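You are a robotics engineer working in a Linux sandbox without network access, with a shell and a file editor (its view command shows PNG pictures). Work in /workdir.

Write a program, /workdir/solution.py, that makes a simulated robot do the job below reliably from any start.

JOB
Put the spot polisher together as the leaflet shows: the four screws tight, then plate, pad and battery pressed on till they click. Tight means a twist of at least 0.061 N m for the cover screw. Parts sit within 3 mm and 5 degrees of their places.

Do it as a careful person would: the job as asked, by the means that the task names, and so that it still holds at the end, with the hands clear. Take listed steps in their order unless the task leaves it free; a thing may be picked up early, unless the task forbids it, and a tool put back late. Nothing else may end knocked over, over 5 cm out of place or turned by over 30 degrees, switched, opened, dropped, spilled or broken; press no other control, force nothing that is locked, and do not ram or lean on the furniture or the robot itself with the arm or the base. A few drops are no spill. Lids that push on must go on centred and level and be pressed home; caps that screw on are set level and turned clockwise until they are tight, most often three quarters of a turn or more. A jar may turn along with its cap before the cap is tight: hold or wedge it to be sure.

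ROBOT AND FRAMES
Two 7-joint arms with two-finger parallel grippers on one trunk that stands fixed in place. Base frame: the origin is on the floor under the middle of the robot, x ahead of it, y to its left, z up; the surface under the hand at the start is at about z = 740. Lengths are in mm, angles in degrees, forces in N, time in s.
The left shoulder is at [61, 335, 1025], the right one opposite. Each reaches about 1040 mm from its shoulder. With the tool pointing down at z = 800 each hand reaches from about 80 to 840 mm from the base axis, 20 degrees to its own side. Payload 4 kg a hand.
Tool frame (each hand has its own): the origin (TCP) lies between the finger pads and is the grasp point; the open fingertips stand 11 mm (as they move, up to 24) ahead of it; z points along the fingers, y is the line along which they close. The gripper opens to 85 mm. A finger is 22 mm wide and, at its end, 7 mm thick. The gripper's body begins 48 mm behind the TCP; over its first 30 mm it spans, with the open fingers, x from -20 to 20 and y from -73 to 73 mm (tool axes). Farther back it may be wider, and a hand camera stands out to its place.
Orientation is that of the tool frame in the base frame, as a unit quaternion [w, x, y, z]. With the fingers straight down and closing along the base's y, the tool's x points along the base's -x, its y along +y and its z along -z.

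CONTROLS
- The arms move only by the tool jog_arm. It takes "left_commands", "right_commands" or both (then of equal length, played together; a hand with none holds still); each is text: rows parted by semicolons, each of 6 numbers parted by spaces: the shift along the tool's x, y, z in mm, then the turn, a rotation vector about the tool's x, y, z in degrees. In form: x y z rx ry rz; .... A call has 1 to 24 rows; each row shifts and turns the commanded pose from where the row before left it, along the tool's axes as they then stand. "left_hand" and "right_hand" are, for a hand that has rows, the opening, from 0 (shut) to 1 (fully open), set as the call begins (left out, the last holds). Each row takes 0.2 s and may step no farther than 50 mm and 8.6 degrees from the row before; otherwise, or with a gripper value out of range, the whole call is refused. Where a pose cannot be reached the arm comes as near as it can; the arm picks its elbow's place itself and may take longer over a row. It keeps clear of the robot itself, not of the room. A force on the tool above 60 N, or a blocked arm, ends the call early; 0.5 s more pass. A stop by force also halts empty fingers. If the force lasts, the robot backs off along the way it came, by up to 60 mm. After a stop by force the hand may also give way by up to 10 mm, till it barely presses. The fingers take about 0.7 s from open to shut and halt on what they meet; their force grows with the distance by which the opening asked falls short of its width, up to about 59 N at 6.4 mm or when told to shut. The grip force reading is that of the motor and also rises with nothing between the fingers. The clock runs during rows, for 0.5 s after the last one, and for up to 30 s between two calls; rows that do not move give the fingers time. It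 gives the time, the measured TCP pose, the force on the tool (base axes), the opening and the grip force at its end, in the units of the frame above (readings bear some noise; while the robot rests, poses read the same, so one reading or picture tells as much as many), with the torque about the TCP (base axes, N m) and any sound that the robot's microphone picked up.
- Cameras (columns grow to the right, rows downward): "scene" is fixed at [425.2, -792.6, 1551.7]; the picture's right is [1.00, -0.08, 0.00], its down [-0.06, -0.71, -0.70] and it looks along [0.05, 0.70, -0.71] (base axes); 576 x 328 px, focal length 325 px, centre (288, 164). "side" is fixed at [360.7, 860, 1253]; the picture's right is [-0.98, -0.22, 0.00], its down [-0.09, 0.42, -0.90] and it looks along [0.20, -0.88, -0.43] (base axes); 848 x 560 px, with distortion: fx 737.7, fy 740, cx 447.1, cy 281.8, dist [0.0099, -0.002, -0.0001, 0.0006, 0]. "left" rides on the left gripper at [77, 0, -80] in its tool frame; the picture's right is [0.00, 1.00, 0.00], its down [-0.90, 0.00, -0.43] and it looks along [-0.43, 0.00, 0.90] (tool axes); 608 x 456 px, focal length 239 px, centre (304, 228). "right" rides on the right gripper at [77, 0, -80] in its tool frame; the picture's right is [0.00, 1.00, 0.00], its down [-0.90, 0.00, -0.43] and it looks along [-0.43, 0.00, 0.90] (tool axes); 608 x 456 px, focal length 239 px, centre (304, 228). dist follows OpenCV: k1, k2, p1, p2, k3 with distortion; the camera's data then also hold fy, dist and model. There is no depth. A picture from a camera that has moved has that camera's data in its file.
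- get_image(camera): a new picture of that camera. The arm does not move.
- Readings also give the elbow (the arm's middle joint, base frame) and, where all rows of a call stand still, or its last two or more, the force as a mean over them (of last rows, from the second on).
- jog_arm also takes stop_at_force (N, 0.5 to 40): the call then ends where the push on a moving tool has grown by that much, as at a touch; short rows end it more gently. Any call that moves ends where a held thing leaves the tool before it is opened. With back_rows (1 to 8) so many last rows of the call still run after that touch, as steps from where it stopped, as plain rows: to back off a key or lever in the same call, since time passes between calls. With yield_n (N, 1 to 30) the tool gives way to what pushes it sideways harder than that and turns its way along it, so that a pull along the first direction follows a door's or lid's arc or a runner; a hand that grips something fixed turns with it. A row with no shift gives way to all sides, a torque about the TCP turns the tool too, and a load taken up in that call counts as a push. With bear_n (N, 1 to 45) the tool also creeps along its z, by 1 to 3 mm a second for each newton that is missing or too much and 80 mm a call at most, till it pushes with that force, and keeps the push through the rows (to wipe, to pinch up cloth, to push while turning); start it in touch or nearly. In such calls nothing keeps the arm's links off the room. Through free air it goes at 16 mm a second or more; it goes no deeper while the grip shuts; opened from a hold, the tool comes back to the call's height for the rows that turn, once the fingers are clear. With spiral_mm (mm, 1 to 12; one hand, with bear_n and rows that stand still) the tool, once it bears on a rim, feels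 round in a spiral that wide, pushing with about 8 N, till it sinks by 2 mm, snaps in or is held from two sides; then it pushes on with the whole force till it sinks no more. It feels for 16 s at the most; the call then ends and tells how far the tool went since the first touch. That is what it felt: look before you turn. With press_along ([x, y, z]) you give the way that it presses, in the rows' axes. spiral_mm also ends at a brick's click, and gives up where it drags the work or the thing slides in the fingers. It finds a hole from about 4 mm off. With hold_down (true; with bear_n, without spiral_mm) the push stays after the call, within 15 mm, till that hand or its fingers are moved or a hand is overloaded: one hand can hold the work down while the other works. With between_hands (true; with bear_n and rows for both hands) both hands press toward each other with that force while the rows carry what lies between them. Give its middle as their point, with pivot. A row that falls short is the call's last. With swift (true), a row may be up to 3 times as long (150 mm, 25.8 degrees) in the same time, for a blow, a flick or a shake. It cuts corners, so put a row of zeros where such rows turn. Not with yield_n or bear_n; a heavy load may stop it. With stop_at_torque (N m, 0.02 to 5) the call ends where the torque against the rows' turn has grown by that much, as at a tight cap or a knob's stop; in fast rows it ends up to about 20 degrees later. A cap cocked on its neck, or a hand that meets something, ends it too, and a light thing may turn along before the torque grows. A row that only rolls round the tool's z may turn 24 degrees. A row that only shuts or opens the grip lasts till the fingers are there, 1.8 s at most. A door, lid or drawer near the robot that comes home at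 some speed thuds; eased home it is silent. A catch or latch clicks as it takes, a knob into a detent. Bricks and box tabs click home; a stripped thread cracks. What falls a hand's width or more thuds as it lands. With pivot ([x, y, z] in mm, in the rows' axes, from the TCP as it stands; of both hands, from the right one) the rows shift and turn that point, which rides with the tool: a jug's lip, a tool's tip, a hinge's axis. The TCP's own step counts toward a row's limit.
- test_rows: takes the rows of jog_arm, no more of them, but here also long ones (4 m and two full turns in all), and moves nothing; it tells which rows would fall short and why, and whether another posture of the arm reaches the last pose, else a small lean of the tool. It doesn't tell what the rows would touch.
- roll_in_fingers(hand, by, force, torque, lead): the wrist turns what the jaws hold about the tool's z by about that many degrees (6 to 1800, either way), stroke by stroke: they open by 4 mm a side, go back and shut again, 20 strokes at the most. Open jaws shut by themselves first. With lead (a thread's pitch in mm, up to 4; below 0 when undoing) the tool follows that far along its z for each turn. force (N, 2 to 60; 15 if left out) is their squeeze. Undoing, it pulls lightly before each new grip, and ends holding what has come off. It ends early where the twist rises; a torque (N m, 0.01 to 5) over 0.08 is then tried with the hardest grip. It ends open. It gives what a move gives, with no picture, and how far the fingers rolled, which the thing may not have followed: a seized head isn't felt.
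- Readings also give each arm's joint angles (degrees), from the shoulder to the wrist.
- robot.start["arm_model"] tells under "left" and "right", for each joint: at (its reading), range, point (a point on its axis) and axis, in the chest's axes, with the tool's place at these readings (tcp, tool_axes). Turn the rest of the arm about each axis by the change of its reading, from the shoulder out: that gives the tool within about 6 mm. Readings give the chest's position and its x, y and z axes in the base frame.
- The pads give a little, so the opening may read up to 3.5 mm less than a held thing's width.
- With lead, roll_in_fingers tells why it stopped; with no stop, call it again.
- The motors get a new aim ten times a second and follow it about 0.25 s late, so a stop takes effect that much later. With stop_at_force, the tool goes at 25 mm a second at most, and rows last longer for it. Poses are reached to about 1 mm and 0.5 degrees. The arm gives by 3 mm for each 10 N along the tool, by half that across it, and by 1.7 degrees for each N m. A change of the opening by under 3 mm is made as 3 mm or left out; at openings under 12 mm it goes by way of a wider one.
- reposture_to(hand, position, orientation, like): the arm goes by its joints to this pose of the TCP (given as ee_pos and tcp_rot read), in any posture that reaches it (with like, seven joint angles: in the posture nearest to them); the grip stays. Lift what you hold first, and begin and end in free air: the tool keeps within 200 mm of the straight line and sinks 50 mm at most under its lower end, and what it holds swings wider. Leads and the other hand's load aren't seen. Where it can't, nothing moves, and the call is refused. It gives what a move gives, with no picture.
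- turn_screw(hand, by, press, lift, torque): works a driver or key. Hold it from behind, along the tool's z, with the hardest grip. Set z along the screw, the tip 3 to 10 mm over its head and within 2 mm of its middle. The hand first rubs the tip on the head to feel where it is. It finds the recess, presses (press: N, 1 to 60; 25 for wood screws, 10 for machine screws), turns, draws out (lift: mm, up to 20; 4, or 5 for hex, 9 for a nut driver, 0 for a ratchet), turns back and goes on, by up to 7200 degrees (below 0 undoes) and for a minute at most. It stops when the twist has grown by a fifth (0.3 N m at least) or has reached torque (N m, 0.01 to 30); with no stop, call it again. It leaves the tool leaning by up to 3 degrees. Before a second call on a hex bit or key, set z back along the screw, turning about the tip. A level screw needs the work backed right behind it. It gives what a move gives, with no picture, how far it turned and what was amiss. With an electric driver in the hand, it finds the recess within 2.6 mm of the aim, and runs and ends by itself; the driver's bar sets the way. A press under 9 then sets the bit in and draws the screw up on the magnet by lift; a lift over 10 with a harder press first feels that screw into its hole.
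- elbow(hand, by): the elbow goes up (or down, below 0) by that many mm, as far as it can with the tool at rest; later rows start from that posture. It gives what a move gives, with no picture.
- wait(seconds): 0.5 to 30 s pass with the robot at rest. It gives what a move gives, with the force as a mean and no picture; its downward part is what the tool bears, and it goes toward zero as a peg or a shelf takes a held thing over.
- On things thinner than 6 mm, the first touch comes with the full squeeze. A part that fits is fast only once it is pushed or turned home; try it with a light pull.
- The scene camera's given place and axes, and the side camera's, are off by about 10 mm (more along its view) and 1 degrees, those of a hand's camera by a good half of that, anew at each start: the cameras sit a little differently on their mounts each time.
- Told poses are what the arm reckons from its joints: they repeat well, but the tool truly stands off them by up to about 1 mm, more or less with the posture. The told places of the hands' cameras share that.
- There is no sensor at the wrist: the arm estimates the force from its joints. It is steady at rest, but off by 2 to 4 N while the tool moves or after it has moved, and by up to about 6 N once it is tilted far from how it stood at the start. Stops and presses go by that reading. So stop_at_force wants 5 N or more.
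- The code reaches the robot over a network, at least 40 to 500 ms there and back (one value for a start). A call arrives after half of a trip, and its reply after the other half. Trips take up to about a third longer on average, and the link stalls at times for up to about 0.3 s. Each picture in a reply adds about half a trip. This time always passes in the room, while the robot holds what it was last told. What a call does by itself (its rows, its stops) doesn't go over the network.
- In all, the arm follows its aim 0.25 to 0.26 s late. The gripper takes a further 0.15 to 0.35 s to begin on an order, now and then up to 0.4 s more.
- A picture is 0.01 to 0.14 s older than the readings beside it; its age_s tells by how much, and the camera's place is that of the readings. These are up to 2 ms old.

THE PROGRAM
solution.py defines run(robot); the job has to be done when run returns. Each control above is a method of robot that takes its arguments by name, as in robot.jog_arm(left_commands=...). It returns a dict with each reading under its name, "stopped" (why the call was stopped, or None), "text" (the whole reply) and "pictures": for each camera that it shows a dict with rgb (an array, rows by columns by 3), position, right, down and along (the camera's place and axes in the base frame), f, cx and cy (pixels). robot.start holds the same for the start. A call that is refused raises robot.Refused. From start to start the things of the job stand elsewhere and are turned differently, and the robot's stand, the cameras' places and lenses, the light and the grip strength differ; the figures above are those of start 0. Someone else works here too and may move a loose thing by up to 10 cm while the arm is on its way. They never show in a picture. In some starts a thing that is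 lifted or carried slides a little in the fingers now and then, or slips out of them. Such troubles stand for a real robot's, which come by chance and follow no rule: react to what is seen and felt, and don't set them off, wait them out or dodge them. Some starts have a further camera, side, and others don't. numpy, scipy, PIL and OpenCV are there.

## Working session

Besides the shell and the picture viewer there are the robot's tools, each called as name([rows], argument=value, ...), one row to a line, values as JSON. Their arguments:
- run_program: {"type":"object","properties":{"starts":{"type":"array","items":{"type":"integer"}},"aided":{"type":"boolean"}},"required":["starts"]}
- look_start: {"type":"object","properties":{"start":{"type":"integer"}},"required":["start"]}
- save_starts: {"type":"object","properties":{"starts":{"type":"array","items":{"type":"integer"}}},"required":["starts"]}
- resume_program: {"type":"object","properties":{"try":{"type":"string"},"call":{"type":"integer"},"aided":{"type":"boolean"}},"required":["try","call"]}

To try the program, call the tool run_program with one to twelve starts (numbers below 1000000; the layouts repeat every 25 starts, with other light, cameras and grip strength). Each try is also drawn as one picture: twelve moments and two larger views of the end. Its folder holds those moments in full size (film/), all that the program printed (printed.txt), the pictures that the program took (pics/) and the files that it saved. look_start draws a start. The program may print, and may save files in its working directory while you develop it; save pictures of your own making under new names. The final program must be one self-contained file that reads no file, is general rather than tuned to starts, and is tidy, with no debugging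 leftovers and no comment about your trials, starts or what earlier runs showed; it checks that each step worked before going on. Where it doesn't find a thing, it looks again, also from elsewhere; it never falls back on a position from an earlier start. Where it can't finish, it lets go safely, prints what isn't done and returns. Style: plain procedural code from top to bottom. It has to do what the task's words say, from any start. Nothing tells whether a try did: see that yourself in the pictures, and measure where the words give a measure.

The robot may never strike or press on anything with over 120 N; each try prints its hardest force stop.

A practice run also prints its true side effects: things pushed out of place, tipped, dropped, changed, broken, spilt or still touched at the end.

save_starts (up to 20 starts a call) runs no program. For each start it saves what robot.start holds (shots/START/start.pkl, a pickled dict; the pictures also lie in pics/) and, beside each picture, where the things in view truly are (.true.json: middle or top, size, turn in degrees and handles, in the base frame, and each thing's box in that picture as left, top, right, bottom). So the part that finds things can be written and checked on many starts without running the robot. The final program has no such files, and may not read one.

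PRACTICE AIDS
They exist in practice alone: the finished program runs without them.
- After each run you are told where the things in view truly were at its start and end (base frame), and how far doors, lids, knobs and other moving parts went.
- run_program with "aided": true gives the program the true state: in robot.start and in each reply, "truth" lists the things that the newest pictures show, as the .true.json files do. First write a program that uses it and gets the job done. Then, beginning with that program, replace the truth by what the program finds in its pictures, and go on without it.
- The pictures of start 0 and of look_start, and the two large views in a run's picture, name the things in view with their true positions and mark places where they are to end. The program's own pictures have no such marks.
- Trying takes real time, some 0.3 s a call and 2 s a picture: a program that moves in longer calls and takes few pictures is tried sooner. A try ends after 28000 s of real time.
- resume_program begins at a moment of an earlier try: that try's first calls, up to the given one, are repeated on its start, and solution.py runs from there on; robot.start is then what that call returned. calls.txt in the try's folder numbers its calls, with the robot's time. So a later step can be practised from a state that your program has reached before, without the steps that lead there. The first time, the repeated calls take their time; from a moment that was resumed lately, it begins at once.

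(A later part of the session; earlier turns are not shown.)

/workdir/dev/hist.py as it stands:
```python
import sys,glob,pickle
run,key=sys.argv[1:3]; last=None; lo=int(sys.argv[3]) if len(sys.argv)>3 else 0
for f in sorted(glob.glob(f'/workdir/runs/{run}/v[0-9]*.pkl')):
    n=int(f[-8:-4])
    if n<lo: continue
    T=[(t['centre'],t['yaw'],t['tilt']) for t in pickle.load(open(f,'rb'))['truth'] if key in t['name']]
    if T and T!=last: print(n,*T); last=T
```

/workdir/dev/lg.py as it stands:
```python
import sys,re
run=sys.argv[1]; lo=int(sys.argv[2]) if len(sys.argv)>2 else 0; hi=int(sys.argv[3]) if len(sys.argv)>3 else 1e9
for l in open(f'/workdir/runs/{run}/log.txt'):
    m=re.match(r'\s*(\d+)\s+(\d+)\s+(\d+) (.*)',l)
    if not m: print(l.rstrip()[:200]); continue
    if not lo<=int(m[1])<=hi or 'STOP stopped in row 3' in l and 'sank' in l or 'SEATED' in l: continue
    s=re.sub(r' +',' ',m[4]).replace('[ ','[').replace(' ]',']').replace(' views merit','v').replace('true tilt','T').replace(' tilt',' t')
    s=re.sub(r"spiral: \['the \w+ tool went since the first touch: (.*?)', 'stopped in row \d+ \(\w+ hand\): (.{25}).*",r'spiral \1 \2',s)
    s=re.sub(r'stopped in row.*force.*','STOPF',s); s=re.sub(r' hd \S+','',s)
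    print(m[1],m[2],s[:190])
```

run_program(starts=[101,102,103,106,108,110,113,115], aided=true)

```text
start 101: the program ran to its end; ended at 1016 s after 489 calls; force stops 0; side effects: none; picture: runs/027_start101/film.png
truly, at the start (base frame, mm): small red bearing middle [717.0, 317.0, 746.0], turned 36.0 degrees; spindle gear middle [509.0, -341.0, 780.0], turned 142.0 degrees; gear cover middle [685.0, 204.0, 751.0], turned 32.0 degrees; large blue bearing middle [559.0, 210.0, 747.0], turned 30.0 degrees; spindle spacer middle [759.0, 70.0, 744.0], turned 55.0 degrees; brass counterweight middle [532.0, 350.0, 746.0], turned -146.0 degrees; head shroud middle [617.0, 337.0, 761.0], turned 40.0 degrees; cover screw middle [461.0, -109.0, 743.0], turned -138.0 degrees; cover screw middle [492.0, -8.0, 743.0], turned 149.0 degrees; cover screw middle [679.0, -384.0, 743.0], turned -94.0 degrees; cover screw middle [505.0, -103.0, 743.0], turned -144.0 degrees; backing plate middle [472.0, 92.0, 755.0], turned -112.0 degrees; spot pad middle [737.0, -60.0, 751.0], turned 104.0 degrees; slim battery pack middle [783.0, -291.0, 770.0], turned -15.0 degrees; tee hex key middle [605.0, -345.0, 797.0], turned -90.0 degrees
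truly, at the end (base frame, mm): small red bearing middle [580.0, 90.0, 788.0], turned -69.0 degrees; spindle gear middle [581.0, 90.0, 825.0], turned 176.0 degrees; gear cover middle [580.0, 90.0, 814.0], turned 0.0 degrees; large blue bearing middle [581.0, 90.0, 825.0], turned -36.0 degrees; spindle spacer middle [581.0, 90.0, 837.0], turned 67.0 degrees; brass counterweight middle [581.0, 85.0, 847.0], turned -91.0 degrees; head shroud middle [580.0, 90.0, 830.0], turned -48.0 degrees; cover screw middle [553.0, 117.0, 807.0], turned 128.0 degrees; cover screw middle [607.0, 117.0, 807.0], turned 76.0 degrees; cover screw middle [553.0, 63.0, 807.0], turned -138.0 degrees; cover screw middle [607.0, 63.0, 807.0], turned 18.0 degrees; backing plate middle [581.0, 90.0, 869.0], turned -152.0 degrees; spot pad middle [581.0, 90.0, 889.0], turned 42.0 degrees; slim battery pack middle [580.0, -130.0, 809.0], turned -90.0 degrees; tee hex key middle [605.0, -345.0, 797.0], turned -90.0 degrees
the screw 3 slipped out; trying again
The spot polisher is assembled.

start 102: the program ran to its end; ended at 1152 s after 611 calls; force stops 0; side effects: none; picture: runs/027_start102/film.png
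truly, at the start (base frame, mm): small red bearing middle [441.0, 107.0, 746.0], turned -171.0 degrees; spindle gear middle [786.0, -93.0, 780.0], turned -85.0 degrees; gear cover middle [673.0, 426.0, 751.0], turned -77.0 degrees; large blue bearing middle [431.0, 183.0, 747.0], turned -161.0 degrees; spindle spacer middle [509.0, 231.0, 744.0], turned 8.0 degrees; brass counterweight middle [466.0, 297.0, 746.0], turned 6.0 degrees; head shroud middle [480.0, -59.0, 761.0], turned 118.0 degrees; cover screw middle [363.0, -68.0, 743.0], turned -130.0 degrees; cover screw middle [754.0, 34.0, 743.0], turned -32.0 degrees; cover screw middle [687.0, -305.0, 743.0], turned -130.0 degrees; cover screw middle [368.0, -274.0, 743.0], turned 140.0 degrees; backing plate middle [705.0, 137.0, 755.0], turned -5.0 degrees; spot pad middle [767.0, 245.0, 751.0], turned 51.0 degrees; slim battery pack middle [891.0, -179.0, 769.0], turned 90.0 degrees; tee hex key middle [605.0, -295.0, 797.0], turned -90.0 degrees
truly, at the end (base frame, mm): small red bearing middle [580.0, 140.0, 788.0], turned -176.0 degrees; spindle gear middle [580.0, 140.0, 825.0], turned -62.0 degrees; gear cover middle [580.0, 140.0, 814.0], turned -90.0 degrees; large blue bearing middle [431.0, 183.0, 747.0], turned -161.0 degrees; spindle spacer middle [509.0, 231.0, 744.0], turned 8.0 degrees; brass counterweight middle [466.0, 297.0, 746.0], turned 6.0 degrees; head shroud middle [480.0, -59.0, 761.0], turned 118.0 degrees; cover screw middle [363.0, -68.0, 743.0], turned -130.0 degrees; cover screw middle [606.0, 166.0, 807.0], turned -101.0 degrees; cover screw middle [687.0, -305.0, 743.0], turned -130.0 degrees; cover screw middle [368.0, -274.0, 743.0], turned 140.0 degrees; backing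 plate middle [705.0, 137.0, 755.0], turned -5.0 degrees; spot pad middle [767.0, 245.0, 751.0], turned 51.0 degrees; slim battery pack middle [891.0, -179.0, 769.0], turned 90.0 degrees; tee hex key middle [605.0, -295.0, 797.0], turned -90.0 degrees
the screw 1 slipped out; trying again
the screw 1 is no longer where it was; trying again
Stopped: dev timeout. Not done: mount screw 1, mount screw 2, mount screw 3, mount screw 4, mount blue bearing, mount spacer, mount counterweight, mount shroud, mount plate, press plate, mount pad, press pad, mount battery, press battery.

start 103: the program ran to its end; ended at 1470 s after 633 calls; force stops 0; side effects: none; picture: runs/027_start103/film.png
truly, at the start (base frame, mm): small red bearing middle [374.0, 248.0, 746.0], turned -11.0 degrees; spindle gear middle [509.0, -260.0, 780.0], turned -145.0 degrees; gear cover middle [678.0, 352.0, 751.0], turned -155.0 degrees; large blue bearing middle [645.0, 140.0, 747.0], turned -42.0 degrees; spindle spacer middle [446.0, 129.0, 744.0], turned -162.0 degrees; brass counterweight middle [755.0, 68.0, 746.0], turned 69.0 degrees; head shroud middle [474.0, 218.0, 761.0], turned -139.0 degrees; cover screw middle [776.0, -262.0, 743.0], turned 91.0 degrees; cover screw middle [606.0, -258.0, 743.0], turned 63.0 degrees; cover screw middle [662.0, -245.0, 743.0], turned -11.0 degrees; cover screw middle [421.0, -141.0, 743.0], turned -152.0 degrees; backing plate middle [768.0, -82.0, 755.0], turned 39.0 degrees; spot pad middle [475.0, -44.0, 751.0], turned 173.0 degrees; slim battery pack middle [489.0, -419.0, 769.0], turned 25.0 degrees; tee hex key middle [605.0, -395.0, 797.0], turned -90.0 degrees
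truly, at the end (base frame, mm): small red bearing middle [580.0, 40.0, 788.0], turned 10.0 degrees; spindle gear middle [580.0, 39.0, 825.0], turned -56.0 degrees; gear cover middle [580.0, 40.0, 814.0], turned -180.0 degrees; large blue bearing middle [580.0, 40.0, 825.0], turned -66.0 degrees; spindle spacer middle [580.0, 40.0, 837.0], turned 173.0 degrees; brass counterweight middle [580.0, 35.0, 847.0], turned -89.0 degrees; head shroud middle [580.0, 41.0, 830.0], turned 173.0 degrees; cover screw middle [607.0, 13.0, 807.0], turned -80.0 degrees; cover screw middle [553.0, 13.0, 807.0], turned -163.0 degrees; cover screw middle [607.0, 67.0, 807.0], turned 102.0 degrees; cover screw middle [553.0, 67.0, 807.0], turned 125.0 degrees; backing plate middle [580.0, 39.0, 869.0], turned 73.0 degrees; spot pad middle [580.0, 39.0, 889.0], turned 161.0 degrees; slim battery pack middle [580.0, -180.0, 809.0], turned 90.0 degrees; tee hex key middle [605.0, -395.0, 797.0], turned -90.0 degrees
the fingers met something on their way to the screw 1; trying again
the fingers did not close on the screw 4 as they should; trying again
the fingers met something on their way to the screw 4; trying again
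the fingers did not close on the screw 4 as they should; trying again
the screw 4 slipped out; trying again
The spot polisher is assembled.

start 106: the program ran to its end; ended at 1643 s after 718 calls; force stops 0; side effects: none; picture: runs/027_start106/film.png
truly, at the start (base frame, mm): small red bearing middle [470.0, 331.0, 746.0], turned -142.0 degrees; spindle gear middle [799.0, -333.0, 780.0], turned -105.0 degrees; gear cover middle [807.0, 315.0, 751.0], turned 34.0 degrees; large blue bearing middle [523.0, 102.0, 747.0], turned -84.0 degrees; spindle spacer middle [819.0, 7.0, 744.0], turned -173.0 degrees; brass counterweight middle [504.0, 179.0, 746.0], turned -48.0 degrees; head shroud middle [372.0, 177.0, 761.0], turned 112.0 degrees; cover screw middle [531.0, -307.0, 743.0], turned -107.0 degrees; cover screw middle [499.0, -304.0, 743.0], turned 103.0 degrees; cover screw middle [476.0, -392.0, 743.0], turned 164.0 degrees; backing plate middle [466.0, -2.0, 755.0], turned 86.0 degrees; spot pad middle [718.0, 207.0, 751.0], turned -138.0 degrees; slim battery pack middle [822.0, -75.0, 769.0], turned -4.0 degrees; tee hex key middle [655.0, -295.0, 797.0], turned -90.0 degrees
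truly, at the end (base frame, mm): small red bearing middle [632.0, 139.0, 794.0], turned -102.0 degrees; spindle gear middle [628.0, 141.0, 831.0], turned -17.0 degrees; gear cover middle [629.0, 139.0, 819.0], turned 0.0 degrees; large blue bearing middle [523.0, 102.0, 747.0], turned -84.0 degrees; spindle spacer middle [819.0, 7.0, 744.0], turned -173.0 degrees; brass counterweight middle [504.0, 179.0, 746.0], turned -48.0 degrees; head shroud middle [372.0, 177.0, 761.0], turned 112.0 degrees; cover screw middle [602.0, 169.0, 814.0], turned 107.0 degrees; cover screw middle [603.0, 113.0, 807.0], turned -87.0 degrees; cover screw middle [476.0, -392.0, 743.0], turned 164.0 degrees; cover screw middle [657.0, 166.0, 809.0], turned 162.0 degrees; backing plate middle [466.0, -2.0, 755.0], turned 86.0 degrees; spot pad middle [718.0, 207.0, 751.0], turned -138.0 degrees; slim battery pack middle [822.0, -75.0, 769.0], turned -4.0 degrees; tee hex key middle [655.0, -295.0, 797.0], turned -90.0 degrees
the fingers did not close on the screw 2 as they should; trying again
the left arm was stopped: out of reach; trying again
the screw 3 is no longer where it was; trying again
there is no way to get at the screw 3; trying again
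Stopped: dev timeout. Not done: mount screw 3, mount screw 4, mount blue bearing, mount spacer, mount counterweight, mount shroud, mount plate, press plate, mount pad, press pad, mount battery, press battery.

start 108: the program ran to its end; ended at 1037 s after 509 calls; force stops 0; side effects: none; picture: runs/027_start108/film.png
truly, at the start (base frame, mm): small red bearing middle [471.0, 46.0, 746.0], turned 76.0 degrees; spindle gear middle [664.0, 28.0, 776.0], turned 29.0 degrees; gear cover middle [599.0, 338.0, 751.0], turned 70.0 degrees; large blue bearing middle [389.0, 7.0, 747.0], turned -158.0 degrees; spindle spacer middle [485.0, 108.0, 744.0], turned 14.0 degrees; brass counterweight middle [387.0, 70.0, 746.0], turned -108.0 degrees; head shroud middle [696.0, 309.0, 761.0], turned 9.0 degrees; cover screw middle [505.0, -238.0, 743.0], turned -15.0 degrees; cover screw middle [690.0, 50.0, 743.0], turned -13.0 degrees; cover screw middle [635.0, -197.0, 743.0], turned 49.0 degrees; cover screw middle [652.0, -291.0, 743.0], turned -23.0 degrees; backing plate middle [681.0, -73.0, 755.0], turned 56.0 degrees; spot pad middle [457.0, -36.0, 751.0], turned 30.0 degrees; slim battery pack middle [755.0, -392.0, 769.0], turned 28.0 degrees; tee hex key middle [605.0, -295.0, 797.0], turned -90.0 degrees
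truly, at the end (base frame, mm): small red bearing middle [580.0, 139.0, 788.0], turned -122.0 degrees; spindle gear middle [581.0, 140.0, 825.0], turned -56.0 degrees; gear cover middle [580.0, 140.0, 814.0], turned -90.0 degrees; large blue bearing middle [581.0, 140.0, 825.0], turned -100.0 degrees; spindle spacer middle [580.0, 139.0, 836.0], turned 53.0 degrees; brass counterweight middle [581.0, 135.0, 847.0], turned -91.0 degrees; head shroud middle [580.0, 140.0, 830.0], turned 109.0 degrees; cover screw middle [607.0, 113.0, 807.0], turned -70.0 degrees; cover screw middle [607.0, 167.0, 807.0], turned 76.0 degrees; cover screw middle [553.0, 113.0, 807.0], turned 50.0 degrees; cover screw middle [553.0, 167.0, 807.0], turned 171.0 degrees; backing plate middle [581.0, 140.0, 869.0], turned 55.0 degrees; spot pad middle [581.0, 140.0, 889.0], turned 168.0 degrees; slim battery pack middle [580.0, -80.0, 809.0], turned 90.0 degrees; tee hex key middle [604.0, -295.0, 797.0], turned -87.0 degrees
The spot polisher is assembled.

start 110: the program ran to its end; ended at 1305 s after 552 calls; force stops 0; side effects: none; picture: runs/027_start110/film.png
truly, at the start (base frame, mm): small red bearing middle [728.0, 43.0, 746.0], turned -36.0 degrees; spindle gear middle [692.0, -58.0, 754.0], turned -69.0 degrees; gear cover middle [691.0, 289.0, 751.0], turned 97.0 degrees; large blue bearing middle [594.0, 250.0, 747.0], turned 57.0 degrees; spindle spacer middle [617.0, 364.0, 744.0], turned -6.0 degrees; brass counterweight middle [690.0, 121.0, 746.0], turned 162.0 degrees; head shroud middle [795.0, 30.0, 761.0], turned 164.0 degrees; cover screw middle [479.0, -176.0, 743.0], turned -85.0 degrees; cover screw middle [462.0, -282.0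, 743.0], turned 80.0 degrees; cover screw middle [421.0, -484.0, 743.0], turned -75.0 degrees; backing plate middle [469.0, -19.0, 755.0], turned 60.0 degrees; spot pad middle [707.0, -153.0, 751.0], turned 55.0 degrees; slim battery pack middle [832.0, -307.0, 769.0], turned -150.0 degrees; tee hex key middle [605.0, -395.0, 797.0], turned -90.0 degrees
truly, at the end (base frame, mm): small red bearing middle [580.0, 40.0, 788.0], turned 6.0 degrees; spindle gear middle [580.0, 40.0, 825.0], turned -140.0 degrees; gear cover middle [580.0, 40.0, 814.0], turned 0.0 degrees; large blue bearing middle [580.0, 40.0, 825.0], turned 80.0 degrees; spindle spacer middle [580.0, 40.0, 837.0], turned -155.0 degrees; brass counterweight middle [580.0, 36.0, 847.0], turned -90.0 degrees; head shroud middle [580.0, 40.0, 830.0], turned 155.0 degrees; cover screw middle [553.0, 13.0, 807.0], turned -143.0 degrees; cover screw middle [607.0, 13.0, 807.0], turned -24.0 degrees; cover screw middle [607.0, 67.0, 807.0], turned 81.0 degrees; cover screw middle [553.0, 67.0, 807.0], turned 177.0 degrees; backing plate middle [580.0, 40.0, 869.0], turned -18.0 degrees; spot pad middle [580.0, 40.0, 889.0], turned -97.0 degrees; slim battery pack middle [580.0, -180.0, 809.0], turned -90.0 degrees; tee hex key middle [605.0, -395.0, 797.0], turned -90.0 degrees
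the red bearing slipped out; trying again
The spot polisher is assembled.

start 113: the program ran to its end; ended at 1292 s after 601 calls; force stops 0; side effects: none; picture: runs/027_start113/film.png
truly, at the start (base frame, mm): small red bearing middle [709.0, 388.0, 746.0], turned -102.0 degrees; spindle gear middle [661.0, -297.0, 780.0], turned 60.0 degrees; gear cover middle [713.0, 463.0, 751.0], turned -76.0 degrees; large blue bearing middle [731.0, 281.0, 747.0], turned 94.0 degrees; spindle spacer middle [680.0, 302.0, 744.0], turned -35.0 degrees; brass counterweight middle [554.0, 308.0, 746.0], turned 174.0 degrees; head shroud middle [463.0, 277.0, 761.0], turned -131.0 degrees; cover screw middle [667.0, -142.0, 743.0], turned -36.0 degrees; cover screw middle [520.0, -144.0, 743.0], turned 108.0 degrees; cover screw middle [367.0, 11.0, 743.0], turned -87.0 degrees; cover screw middle [415.0, -70.0, 743.0], turned -170.0 degrees; backing plate middle [712.0, 84.0, 755.0], turned 153.0 degrees; spot pad middle [708.0, -13.0, 751.0], turned 99.0 degrees; slim battery pack middle [458.0, 47.0, 769.0], turned -170.0 degrees; tee hex key middle [605.0, -245.0, 797.0], turned -90.0 degrees
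truly, at the end (base frame, mm): small red bearing middle [581.0, 190.0, 788.0], turned -86.0 degrees; spindle gear middle [582.0, 192.0, 825.0], turned 128.0 degrees; gear cover middle [582.0, 192.0, 817.0], turned -85.0 degrees; large blue bearing middle [731.0, 281.0, 747.0], turned 94.0 degrees; spindle spacer middle [680.0, 302.0, 744.0], turned -35.0 degrees; brass counterweight middle [554.0, 308.0, 746.0], turned 174.0 degrees; head shroud middle [463.0, 277.0, 761.0], turned -131.0 degrees; cover screw middle [667.0, -142.0, 743.0], turned -36.0 degrees; cover screw middle [607.0, 222.0, 815.0], turned 78.0 degrees; cover screw middle [553.0, 217.0, 807.0], turned -35.0 degrees; cover screw middle [415.0, -70.0, 743.0], turned -170.0 degrees; backing plate middle [712.0, 84.0, 755.0], turned 153.0 degrees; spot pad middle [708.0, -13.0, 751.0], turned 99.0 degrees; slim battery pack middle [458.0, 47.0, 769.0], turned -170.0 degrees; tee hex key middle [605.0, -245.0, 797.0], turned -90.0 degrees
the screw 1 is no longer where it was; trying again
the screw 2 is no longer where it was; trying again
the screw 2 is no longer where it was; trying again
the fingers did not close on the screw 2 as they should; trying again
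Stopped: dev timeout. Not done: mount screw 2, mount screw 3, mount screw 4, mount blue bearing, mount spacer, mount counterweight, mount shroud, mount plate, press plate, mount pad, press pad, mount battery, press battery.

start 115: the program ran to its end; ended at 1309 s after 596 calls; force stops 0; side effects: none; picture: runs/027_start115/film.png
truly, at the start (base frame, mm): small red bearing middle [465.0, 121.0, 746.0], turned -177.0 degrees; spindle gear middle [492.0, -100.0, 780.0], turned -178.0 degrees; gear cover middle [578.0, 374.0, 751.0], turned -110.0 degrees; large blue bearing middle [868.0, 387.0, 747.0], turned 65.0 degrees; spindle spacer middle [760.0, 142.0, 744.0], turned 111.0 degrees; brass counterweight middle [736.0, 4.0, 746.0], turned -78.0 degrees; head shroud middle [793.0, 347.0, 761.0], turned -77.0 degrees; cover screw middle [704.0, 82.0, 743.0], turned 146.0 degrees; cover screw middle [845.0, -169.0, 743.0], turned -67.0 degrees; cover screw middle [769.0, -364.0, 743.0], turned -26.0 degrees; cover screw middle [523.0, -185.0, 743.0], turned -87.0 degrees; backing plate middle [719.0, 253.0, 755.0], turned -148.0 degrees; spot pad middle [487.0, 35.0, 751.0], turned 100.0 degrees; slim battery pack middle [484.0, -257.0, 769.0], turned 128.0 degrees; tee hex key middle [655.0, -295.0, 797.0], turned -90.0 degrees
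truly, at the end (base frame, mm): small red bearing middle [631.0, 140.0, 788.0], turned -53.0 degrees; spindle gear middle [631.0, 140.0, 825.0], turned -75.0 degrees; gear cover middle [631.0, 140.0, 814.0], turned -180.0 degrees; large blue bearing middle [631.0, 140.0, 825.0], turned -7.0 degrees; spindle spacer middle [631.0, 139.0, 837.0], turned 152.0 degrees; brass counterweight middle [631.0, 135.0, 847.0], turned -89.0 degrees; head shroud middle [631.0, 140.0, 830.0], turned -71.0 degrees; cover screw middle [657.0, 167.0, 807.0], turned 13.0 degrees; cover screw middle [603.0, 167.0, 807.0], turned 104.0 degrees; cover screw middle [657.0, 113.0, 807.0], turned -107.0 degrees; cover screw middle [603.0, 113.0, 807.0], turned -115.0 degrees; backing plate middle [631.0, 140.0, 869.0], turned 174.0 degrees; spot pad middle [631.0, 140.0, 889.0], turned 127.0 degrees; slim battery pack middle [630.0, -80.0, 809.0], turned 90.0 degrees; tee hex key middle [655.0, -295.0, 797.0], turned -90.0 degrees
the red bearing is no longer where it was; trying again
the left arm was stopped: stopped in row 1 (left hand): the arm was blocked (hand on something outside); the commanded pose is now the measured one; trying again
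the screw 3 slipped out; trying again
The spot polisher is assembled.
```

```bash
cd /workdir; python3 dev/lg.py 027_start102 100 | cut -c1-175 | head -60; python3 dev/hist.py 027_start102 screw 100 | cut -c1-200 | head -20
```

```text
100 226  lower from 70 high 0.2 [0.6 -0.2] F [1.0, -1.1, 0.7] 
110 242  seen cover 3v 0.64 [580. 139.1 814.2] t 0.6 yaw -90.0 | err [0. -0.9 0.2] T 0 yaw -90.0 1s
110 242 == mount screw 1
118 255  seen screw 1 3v 0.59 [754.5 33.9 745.] t 84.0 yaw 84.9 | err [0.5 -0.1 2.] T 83 yaw -32.0 2s
118 255  plan right STAGE w8 pitch-110 lean26 x8.5 d2.0 o28/20 c14.0 [450. -174.3 745.5] 22s
124 294  took merit 0.76 w 8.0 g 45.0 short [0. 0. 0.] offset [0.5 0.1 0.3]
125 296  STOP stopped in row 4 (right hand): the held thing left the tool; the commanded pose is now the measured one
125 296 !! the screw 1 slipped out; trying again
134 309  seen screw 1 3v 0.74 [760.4 43.7 744.9] t 84.0 yaw 94.5 | err [-0.6 -0.3 1.9] T 84 yaw 179.0 1s
143 326  seen screw 1 3v 0.73 [759.7 45.1 745.6] t 84.0 yaw 94.4 | err [-1.3 1.1 2.6] T 84 yaw 179.0 1s
143 326  plan left w8 pitch-30 lean54 x-8.5 d3.0 o28/20 c6.0 [606.9 166.6 801.] 1s
149 340  took merit 0.61 w 8.0 g 44.9 short [0. 0. 0.] offset [-0.8 0.3 -1.1]
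151 346  hold slid [0.4 -0. 0.1] [-0.1 0.4 0.9] w 8.0 g 44.8 offset [-0.3 0.2 -1.2] [607. 166.3 830.5] t 0.7 yaw 59.2 | err [0. 1.3 0.5] T 1 yaw -75.0
152 348  lower from 18 high 2.1 [0.3 -0.] F [2.0, -1.0, 2.9] 
153 353  STOP stopped in row 3 (left hand): the held thing left the tool; the commanded pose is now the measured one
153 353  spiral [0.3, 5.2, -7.2] the held thing left the t
161 368  seen screw 1 3v 0.38 [617.1 173.6 749.9] t 85.7 yaw 110.6 | err [11.1 7.6 -57.1] T 16 yaw -101.0 2s
186 410 stock table 741.0 H [579.9 139.6 741.] missing ['screw 1'] 9s
194 426 stock table 741.0 H [579.9 139.6 741.] missing ['screw 1'] 2s
204 446 stock table 741.0 H [579.9 139.6 741.] missing ['screw 1'] 1s
212 459 stock table 741.0 H [579.9 139.6 741.] missing ['screw 1'] 2s
220 476 stock table 741.0 H [579.9 139.6 741.] missing [] 0.47 1s
228 492  seen screw 1 3v 0.37 [621.7 188.1 755.1] t 164.7 yaw -146.2 | err [15.7 22.1 -51.9] T 16 yaw -101.0 3s
234 504 stock table 741.0 H [579.9 139.6 741.] missing [] 0.49 3s
241 514  seen screw 1 3v 0.36 [614.8 58.1 749.5] t 83.6 yaw -104.4 | err [8.8 -107.9 -57.5] T 16 yaw -101.0 6s
251 532 stock table 741.0 H [579.9 139.6 741.] missing ['screw 1'] 1s
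260 544 stock table 741.0 H [579.9 139.6 741.] missing ['screw 1'] 1s
285 585 stock table 741.0 H [579.9 139.6 741.] missing ['screw 1'] 4s
311 630 stock table 741.0 H [579.9 139.6 741.] missing [] 0.47 4s
319 644  seen screw 1 3v 0.33 [751.1 -279.6 745.5] t 110.4 yaw 163.9 | err [64.1 25.4 2.5] T 84 yaw -130.0 2s
328 658 stock table 741.0 H [579.9 139.6 741.] missing [] 0.43 2s
337 672  seen screw 1 3v 0.30 [625.4 -110.3 750.6] t 73.2 yaw 158.6 | err [-61.6 194.7 7.6] T 84 yaw -130.0 2s
344 688 stock table 741.0 H [579.9 139.6 741.] missing [] 0.33 1s
353 704  seen screw 1 3v 0.35 [625.4 -105.4 750.1] t 88.0 yaw 168.3 | err [-61.6 199.6 7.1] T 84 yaw -130.0 2s
362 716  seen screw 1 3v 0.33 [620.3 -117.2 757.4] t 5.4 yaw -85.2 | err [-66.7 187.8 14.4] T 84 yaw -130.0 2s
362 716  plan right w8 pitch-10 lean5 x-5.0 d4.5 o28/20 c3.6 [552.9 112.6 801.] 2s
365 727 !! the screw 1 is no longer where it was; trying again
374 742  seen screw 1 3v 0.30 [626.1 -105.7 750.8] t 111.0 yaw 150.3 | err [-60.9 199.3 7.8] T 84 yaw -130.0 2s
400 786 stock table 741.0 H [579.9 139.6 741.] missing ['screw 1'] 6s
408 802 stock table 741.0 H [579.9 139.6 741.] missing ['screw 1'] 2s
417 818 stock table 741.0 H [579.9 139.6 741.] missing ['screw 1'] 2s
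425 830 stock table 741.0 H [579.9 139.6 741.] missing ['screw 1'] 1s
433 847 stock table 741.0 H [579.9 139.6 741.] missing [] 0.45 2s
441 863  seen screw 1 3v 0.28 [598.6 157.1 815.4] t 81.7 yaw -137.3 | err [-7.4 -8.9 8.4] T 16 yaw -101.0 2s
447 873 stock table 741.0 H [579.9 139.6 741.] missing ['screw 1'] 1s
455 890 stock table 741.0 H [579.9 139.6 741.] missing ['screw 1'] 1s
463 899 stock table 741.0 H [579.9 139.6 741.] missing ['screw 1'] 2s
489 941 stock table 741.0 H [579.9 139.6 741.] missing ['screw 1'] 3s
515 985 stock table 741.0 H [579.9 139.6 741.] missing ['screw 1'] 3s
523 1001 stock table 741.0 H [579.9 139.6 741.] missing [] 0.41 1s
532 1014  seen screw 1 3v 0.29 [623.8 -76.2 750.2] t 67.4 yaw -14.8 | err [-63.2 228.8 7.2] T 84 yaw -130.0 2s
542 1034 stock table 741.0 H [579.9 139.6 741.] missing ['screw 1'] 1s
551 1049 stock table 741.0 H [579.9 139.6 741.] missing [] 0.43 1s
559 1066  seen screw 1 3v 0.31 [619.2 51.4 750.6] t 84.1 yaw -94.6 | err [13.2 -114.6 -56.4] T 16 yaw -101.0 2s
567 1077 stock table 741.0 H [579.9 139.6 741.] missing ['screw 1'] 1s
573 1086 stock table 741.0 H [579.9 139.6 741.] missing [] 0.45 1s
581 1098  seen screw 1 3v 0.36 [634. 158.3 751.3] t 119.7 yaw -167.4 | err [28. -7.7 -55.7] T 16 yaw -101.0 2s
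590 1112  seen screw 1 3v 0.31 [635.8 151.5 748.6] t 83.9 yaw 66.0 | err [29.8 -14.5 -58.4] T 16 yaw -101.0 2s
599 1129 stock table 741.0 H [579.9 139.6 741.] missing [] 0.43 2s
606 1140  seen screw 1 3v 0.32 [579.5 139.9 829.3] t 83.6 yaw -139.4 | err [-26.5 -26.1 22.3] T 16 yaw -101.0 2s
105 ([363.0, -68.0, 743.0], -130.0, 83) ([754.0, 34.0, 743.0], -32.0, 83) ([687.0, -305.0, 743.0], -130.0, 84) ([368.0, -274.0, 743.0], 140.0, 83)
128 ([363.0, -68.0, 743.0], -130.0, 83) ([761.0, 44.0, 743.0], 179.0, 84) ([687.0, -305.0, 743.0], -130.0, 84) ([368.0, -274.0, 743.0], 140.0, 83)
151 ([363.0, -68.0, 743.0], -130.0, 83) ([607.0, 165.0, 830.0], -75.0, 1) ([687.0, -305.0, 743.0], -130.0, 84) ([368.0, -274.0, 743.0], 140.0, 83)
157 ([363.0, -68.0, 743.0], -130.0, 83) ([606.0, 166.0, 807.0], -101.0, 16) ([687.0, -305.0, 743.0], -130.0, 84) ([368.0, -274.0, 743.0], 140.0, 83)
```

```bash
cd /workdir; python3 dev/lg.py 027_start106 | cut -c1-175 | head -64
```

```text
0 0 == look_over table
28 53 stock table 740.8 H [630.3 139.3 740.8] missing [] 0.79 0.81 0.73 0.81 0.79 0.68 0.79 0.70 0.70 0.78 0.73 0.72 0.69 0.68 62s
28 53 == mount red bearing
37 98  seen red bearing 3v 0.72 [470. 331.4 746.5] t 0.0 yaw 20.7 | err [0. 0.4 0.5] T 0 yaw -142.0 2s
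37 98  plan left w19 pitch0 lean0 x0.0 d0.4 o39/25 c5.6 [630.3 139.3 786.3] 6s
44 121  took merit 0.62 w 18.7 g 55.1 short [-0. 0. 0.] offset [0. 0. 0.]
46 124  hold slid [0.8 -0.2 0.2] [0. 0. -0.2] w 18.7 g 54.2 offset [-0.1 0.1 0.8] [630.7 139.8 813.6] t 0.0 yaw 90.2 | err [0.7 -0.2 1.6] T 0 yaw -73.0
47 127  lower from 21 high -0.3 [0.1 -0.1] F [-1.3, 1.6, -0.8] 
59 148  seen red bearing 3v 0.62 [630.5 139.3 788.4] t 2.3 yaw 90.0 | err [0.5 0.3 0.4] T 0 yaw -76.0 1s
59 148 == mount spindle
66 163  seen spindle 3v 0.63 [799. -334.1 780.2] t 0.0 yaw -105.2 | err [0. -1.1 0.2] T 0 yaw -105.0 1s
66 163  plan right w10 pitch10 lean10 x-1.0 d8.6 o30/22 c1.8 [630.3 139.3 785.8] 1s
72 176  took merit 0.66 w 9.9 g 54.5 short [0. 0. 0.] offset [-0.6 -0.9 0.8]
74 181  hold slid [-0. -0. -0.] [0.1 0.2 0.7] w 9.9 g 54.6 offset [0.2 -0.8 0.3] [631. 139.4 843.3] t 0.3 yaw -30.7 | err [-0. 0.4 0.3] T 0 yaw -30.0
75 183  lower from 18 high -0.2 [0.5 0.9] F [-0.7, 1.2, 4.6] 
84 201  seen spindle 3v 0.65 [630. 138.5 825.4] t 0.6 yaw -30.1 | err [0. -0.5 0.4] T 0 yaw -29.0 1s
84 201 == mount cover
92 216  seen cover 3v 0.71 [808.1 314.6 751.1] t 0.0 yaw 124.1 | err [1.1 -0.4 0.1] T 0 yaw 34.0 2s
92 216  plan left w31 pitch10 lean10 x-0.8 d-1.3 o51/43 c2.3 [630.3 139.3 803.8] 1s
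98 229  took merit 0.90 w 31.2 g 55.1 short [0. 0. -0.] offset [0. -0. 0.]
100 232  hold slid [0.4 0.1 -0.] [-0. 0.1 -0.] w 31.2 g 54.9 offset [-0.2 0.4 -0.2] [630.5 140. 884.] t 0.1 yaw 90.0 | err [0.5 -0. 1.] T 0 yaw 0.0
101 237  lower from 70 high 2.4 [0.7 -0.5] F [-0.9, 1.9, 3.8] 
102 247  spiral [-0.5, 0.3, -2.5] it sank and bears again, 
111 261  seen cover 3v 0.62 [630.8 138.8 814.2] t 1.0 yaw 89.9 | err [0.8 -0.2 0.2] T 0 yaw 0.0 1s
111 261 == mount screw 1
120 281  seen screw 1 3v 0.60 [498.7 -305.3 744.8] t 84.0 yaw -143.5 | err [-0.3 -1.3 1.8] T 83 yaw 103.0 2s
120 281  plan right STAGE w8 pitch-90 lean6 x0.0 d2.0 o28/20 c11.0 [479.8 -134.3 743.6] 32s
126 316  took merit 0.75 w 8.1 g 55.0 short [-0. 0. 0.] offset [-0.9 -1.2 0.6]
128 320  lower from 12 high -1.0 [0.3 -0.9] F [-0.8, 0.8, 1.8] 
139 342  seen screw 1 3v 0.73 [469.9 -139.3 744.5] t 84.0 yaw 31.0 | err [-0.1 -1.3 1.5] T 84 yaw 109.0 1s
139 342  plan left w8 pitch40 lean44 x8.5 d3.0 o28/20 c7.0 [603.3 112.3 802.8] 2s
146 362  took merit 0.70 w 8.1 g 55.3 short [0. 0. 0.] offset [0.6 -0.4 2.]
149 371  hold slid [-0.1 -0. -0.] [-0. 0.1 -0.2] w 8.1 g 54.7 offset [0.7 -0.5 0.2] [603.6 110.6 829.] t 0.2 yaw -119.9 | err [0.6 -0.4 -1.] T 2 yaw -76.0
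150 373  lower from 16 high -0.5 [0.4 0.9] F [-0.9, 0.7, -1.0] 
158 384  seen screw 1 3v 0.58 [603.4 112.4 806.5] t 0.6 yaw -120.0 | err [0.4 -0.6 -0.5] T 0 yaw -78.0 1s
158 384 == mount screw 2
165 396  seen screw 2 3v 0.73 [776.4 23.5 745.1] t 84.0 yaw -110.6 | err [-1.6 -0.5 2.1] T 83 yaw 8.0 2s
165 396  plan right w8 pitch50 lean34 x8.5 d2.0 o14/20 c10.8 [603.3 166.3 802.8] 32s
171 439  took merit 0.63 w 7.3 g 55.2 short [0. 0. 0.] offset [-1.1 0.1 -0.3]
173 443  hold slid [0.5 0. 0.1] [-0. 0.1 -0.1] w 7.3 g 54.6 offset [1. -0.3 1.] [605.5 165.3 832.2] t 0.2 yaw 150.0 | err [-0.5 0.3 3.2] T 2 yaw 124.0
174 446  lower from 16 high -0.2 [0.6 0.1] F [-1.4, 0.6, 3.3] 
177 454  heard thud
184 468  seen screw 2 3v 0.56 [628.8 202.4 753.] t 158.8 yaw 65.7 | err [4.8 -4.6 10.] T 84 yaw -129.0 2s
192 481  seen screw 2 3v 0.72 [624.3 205.6 744.6] t 84.0 yaw -29.7 | err [0.3 -1.4 1.6] T 84 yaw -129.0 2s
192 481  no plan
198 522  shoved left [604.9 207.9 767.2] [636.7 239.7 767.2] [637. 239.8 797.3]
207 535  seen screw 2 3v 0.75 [628.2 242.5 744.4] t 84.0 yaw 108.0 | err [0.2 0.5 1.4] T 83 yaw 98.0 1s
216 549  seen screw 2 3v 0.74 [628.2 241.4 745.5] t 84.0 yaw 32.8 | err [0.2 -0.6 2.5] T 83 yaw 98.0 1s
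216 549  plan left STAGE w8 pitch80 lean4 x0.0 d2.0 o28/20 c10.9 [479.8 -134.3 743.6] 28s
224 596 !! the fingers did not close on the screw 2 as they should; trying again
233 612  seen screw 2 3v 0.70 [626.8 243.4 744.8] t 84.0 yaw 31.4 | err [0.8 -0.6 1.8] T 84 yaw -50.0 1s
233 612  plan left w8 pitch50 lean34 x8.5 d2.0 o28/20 c9.5 [657.3 166.3 802.8] 1s
234 621  REACH
234 621 !! the left arm was stopped: out of reach; trying again
243 637  seen screw 2 3v 0.73 [626.6 244.1 744.3] t 84.0 yaw -146.3 | err [0.6 0.1 1.3] T 84 yaw -50.0 1s
243 637  plan left STAGE w8 pitch-80 lean4 x-0.0 d2.0 o28/20 c11.8 [479.8 -134.3 743.6] 25s
249 676  took merit 0.81 w 8.1 g 54.7 short [0. 0. 0.] offset [0.4 0.2 0.2]
252 684  lower from 12 high -0.3 [0.5 -0.6] F [0.2, 2.2, -1.5] 
262 699  seen screw 2 3v 0.70 [471.1 -144.9 744.3] t 84.0 yaw -143.2 | err [-0.9 -1.9 1.3] T 84 yaw 126.0 1s
262 699  plan left w8 pitch-30 lean54 x-8.5 d3.0 o28/20 c6.6 [657.3 166.3 800.8] 1s
268 714  took merit 0.78 w 8.1 g 54.9 short [0. -0. -0.] offset [-0.1 -1. 2.2]
270 718  hold slid [-0.1 0.1 -0.] [-0. -0. -0.1] w 8.1 g 54.7 offset [-0.3 -0.1 -0.9] [656.4 167.3 826.6] t 0.0 yaw 90.1 | err [0.4 -0.7 -0.4] T 0 yaw 166.0
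271 720  lower from 18 high 0.0 [0.6 0.7] F [0.2, 0.4, -0.7] 
280 737  seen screw 2 3v 0.58 [657.4 166.2 809.3] t 2.4 yaw 90.0 | err [0.4 0.2 0.3] T 4 yaw 162.0 2s
```

```bash
cd /workdir; python3 dev/lg.py 027_start113 | cut -c1-175 | head -64
```

```text
0 0 == look_over table
28 52 stock table 740.7 H [579.9 189.5 740.7] missing [] 0.77 0.76 0.71 0.78 0.75 0.73 0.75 0.73 0.69 0.79 0.69 0.64 0.53 0.64 46s
28 52 == mount red bearing
37 98  seen red bearing 3v 0.70 [709.4 387.1 746.4] t 0.0 yaw 10.2 | err [0.4 -0.9 0.4] T 0 yaw -102.0 2s
37 98  plan left w19 pitch0 lean0 x0.0 d0.4 o39/25 c5.0 [579.9 189.5 786.2] 5s
43 115  took merit 0.50 w 18.5 g 57.8 short [0. -0. 0.] offset [0.1 1.4 -0.3]
45 118  hold slid [-0.1 0.1 0.] [0. -0.2 -0.] w 18.5 g 57.5 offset [0.2 1.1 0.6] [580. 189.1 814.1] t 0.2 yaw 30.0 | err [1. -0.9 1.1] T 0 yaw -84.0
46 120  lower from 21 high -0.2 [0.7 0.3] F [-1.0, -0.9, 0.8] 
58 141  seen red bearing 3v 0.68 [580.1 189.5 787.9] t 0.5 yaw 30.0 | err [1.1 -0.5 -0.1] T 0 yaw -87.0 1s
58 141 == mount spindle
65 158  seen spindle 3v 0.61 [660.8 -297.5 780.2] t 0.0 yaw 62.6 | err [-0.2 -0.5 0.2] T 0 yaw 60.0 1s
65 158  plan right w10 pitch10 lean10 x-1.0 d8.6 o30/22 c1.7 [579.9 189.5 785.7] 1s
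71 172  took merit 0.65 w 9.6 g 57.8 short [0. 0. 0.] offset [-0.4 -0.7 -0.1]
73 176  hold slid [-0. -0.1 -0.] [-0. -0.2 0.1] w 9.6 g 57.3 offset [-0.1 -0.7 -0.2] [580.2 189.3 842.6] t 0.2 yaw 119.9 | err [0.2 0.3 -0.4] T 0 yaw 117.0
74 178  lower from 18 high -1.0 [-0. 0.2] F [0.5, 0.5, 0.5] 
84 199  seen spindle 3v 0.63 [579.8 189.3 825.] t 0.5 yaw 119.8 | err [-0.2 0.3 -0.] T 0 yaw 117.0 1s
84 199 == mount cover
92 212  seen cover 3v 0.70 [714. 461.4 751.1] t 0.0 yaw 13.6 | err [1. -1.6 0.1] T 0 yaw -76.0 2s
92 212  plan left w31 pitch0 lean0 x0.0 d0.1 o51/43 c1.7 [579.9 189.5 803.7] 1s
98 228  took merit 0.87 w 31.1 g 57.6 short [0. 0. 0.] offset [0. -0. 0.]
100 231  hold slid [0.4 0. 0.1] [0. 0. 0.2] w 31.1 g 58.2 offset [0.4 1.1 0.2] [580.3 190.1 884.4] t 0.0 yaw -0.2 | err [0.3 -0.9 0.4] T 0 yaw -90.0
101 236  lower from 70 high 0.1 [0.5 0.5] F [-2.8, -0.8, 5.2] 
110 250  seen cover 3v 0.67 [580. 189.4 814.1] t 0.3 yaw -0.8 | err [0. -0.6 0.1] T 0 yaw -91.0 1s
110 250 == mount screw 1
118 266  seen screw 1 3v 0.64 [366.6 11. 744.6] t 84.0 yaw 160.9 | err [-0.4 0. 1.6] T 83 yaw -87.0 1s
118 266  plan left STAGE w8 pitch-90 lean6 x0.0 d2.0 o28/20 c11.5 [449.8 154.3 743.6] 40s
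120 301 !! the screw 1 is no longer where it was; trying again
129 316  seen screw 1 3v 0.71 [349. 93. 744.2] t 84.0 yaw 96.1 | err [-1. -0. 1.2] T 83 yaw 33.0 0s
138 329  seen screw 1 3v 0.73 [348.7 92.1 744.7] t 84.0 yaw 95.9 | err [-1.3 -0.9 1.7] T 83 yaw 33.0 1s
138 329  plan right w8 pitch40 lean44 x8.5 d3.0 o28/20 c7.0 [552.9 216.5 802.7] 1s
144 349  took merit 0.06 w 8.1 g 57.1 short [0. 0. 0.] offset [-0.2 0.1 -0.8]
146 354  hold slid [-0.3 -0. -0.1] [0. 0. -0.3] w 8.1 g 57.9 offset [0. -0.6 -0.1] [552.2 216. 832.] t 0.2 yaw -179.8 | err [-1.8 0. -1.] T 1 yaw -16.0
147 356  lower from 16 high 5.3 [1.2 0.3] F [-1.7, -1.7, 9.1] 
148 361  spiral [-5.1, 1.6, -6.1] it sank and bears again, 
158 382  seen screw 1 3v 0.62 [553. 216.3 806.8] t 0.5 yaw 180.0 | err [-0. -0.7 -0.2] T 0 yaw -35.0 1s
158 382 == mount screw 2
167 401  seen screw 2 3v 0.69 [518.7 -145.3 744.3] t 84.0 yaw -139.0 | err [-1.3 -1.3 1.3] T 83 yaw 108.0 4s
167 401  plan left w8 pitch-30 lean54 x-8.5 d3.0 o14/20 c7.9 [606.9 216.5 800.7] 2s
173 420  took merit 0.66 w 8.1 g 57.9 short [-0. 0. 0.] offset [0.8 0.2 0.9]
175 425  hold slid [-0. 0.1 0.1] [-0. -0.2 0.] w 8.1 g 58.1 offset [-0.3 0.6 -0.1] [606.9 216. 828.3] t 0.2 yaw 60.0 | err [-0.1 -1. 0.3] T 2 yaw 77.0
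176 426  lower from 18 high 11.2 [0.5 0.] F [-1.5, -1.8, 0.4] STOPF
177 434  spiral [-0.5, 4.9, -9.3] it sank and bears again, 
186 449  seen screw 2 3v 0.31 [607.2 216.9 820.8] t 4.8 yaw 60.1 | err [0.2 -5.1 5.8] T 0 yaw 78.0 2s
211 493 stock table 740.7 H [579.9 189.5 740.7] missing ['screw 2'] 8s
219 510 stock table 740.7 H [579.9 189.5 740.7] missing ['screw 2'] 2s
228 528 stock table 740.7 H [579.9 189.5 740.7] missing ['screw 2'] 1s
236 542 stock table 740.7 H [579.9 189.5 740.7] missing ['screw 2'] 2s
244 560 stock table 740.7 H [579.9 189.5 740.7] missing [] 0.48 2s
252 571  seen screw 2 3v 0.35 [880.5 179.7 745.1] t 84.0 yaw -166.5 | err [273.5 -42.3 -69.9] T 0 yaw 78.0 2s
259 584 stock table 740.7 H [579.9 189.5 740.7] missing ['screw 2'] 2s
266 596 stock table 740.7 H [579.9 189.5 740.7] missing ['screw 2'] 1s
276 615 stock table 740.7 H [579.9 189.5 740.7] missing ['screw 2'] 2s
302 658 stock table 740.7 H [579.9 189.5 740.7] missing ['screw 2'] 4s
328 703 stock table 740.7 H [579.9 189.5 740.7] missing [] 0.37 4s
336 718  seen screw 2 3v 0.25 [619.4 -67.2 759.] t 6.5 yaw -25.1 | err [-47.6 74.8 16.] T 83 yaw -36.0 2s
345 732 stock table 740.7 H [579.9 189.5 740.7] missing [] 0.49 1s
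353 744  seen screw 2 3v 0.25 [750. -180.4 745.1] t 84.0 yaw 100.1 | err [83. -38.4 2.1] T 83 yaw -36.0 2s
362 760 stock table 740.7 H [579.9 189.5 740.7] missing [] 0.42 1s
371 774  seen screw 2 3v 0.22 [750.8 -219.5 745.] t 84.0 yaw -92.4 | err [83.8 -77.5 2.] T 83 yaw -36.0 3s
380 790 stock table 740.7 H [579.9 189.5 740.7] missing ['screw 2'] 1s
388 808 stock table 740.7 H [579.9 189.5 740.7] missing [] 0.47 1s
394 818  seen screw 2 2v 0.39 [887.4 224.6 751.9] t 48.3 yaw 172.0 | err [280.4 2.6 -63.1] T 0 yaw 78.0 1s
402 831  seen screw 2 3v 0.33 [886.8 224. 757.3] t 51.9 yaw 174.0 | err [279.8 2. -57.7] T 0 yaw 78.0 2s
409 843 stock table 740.7 H [579.9 189.5 740.7] missing [] 0.50 1s
```

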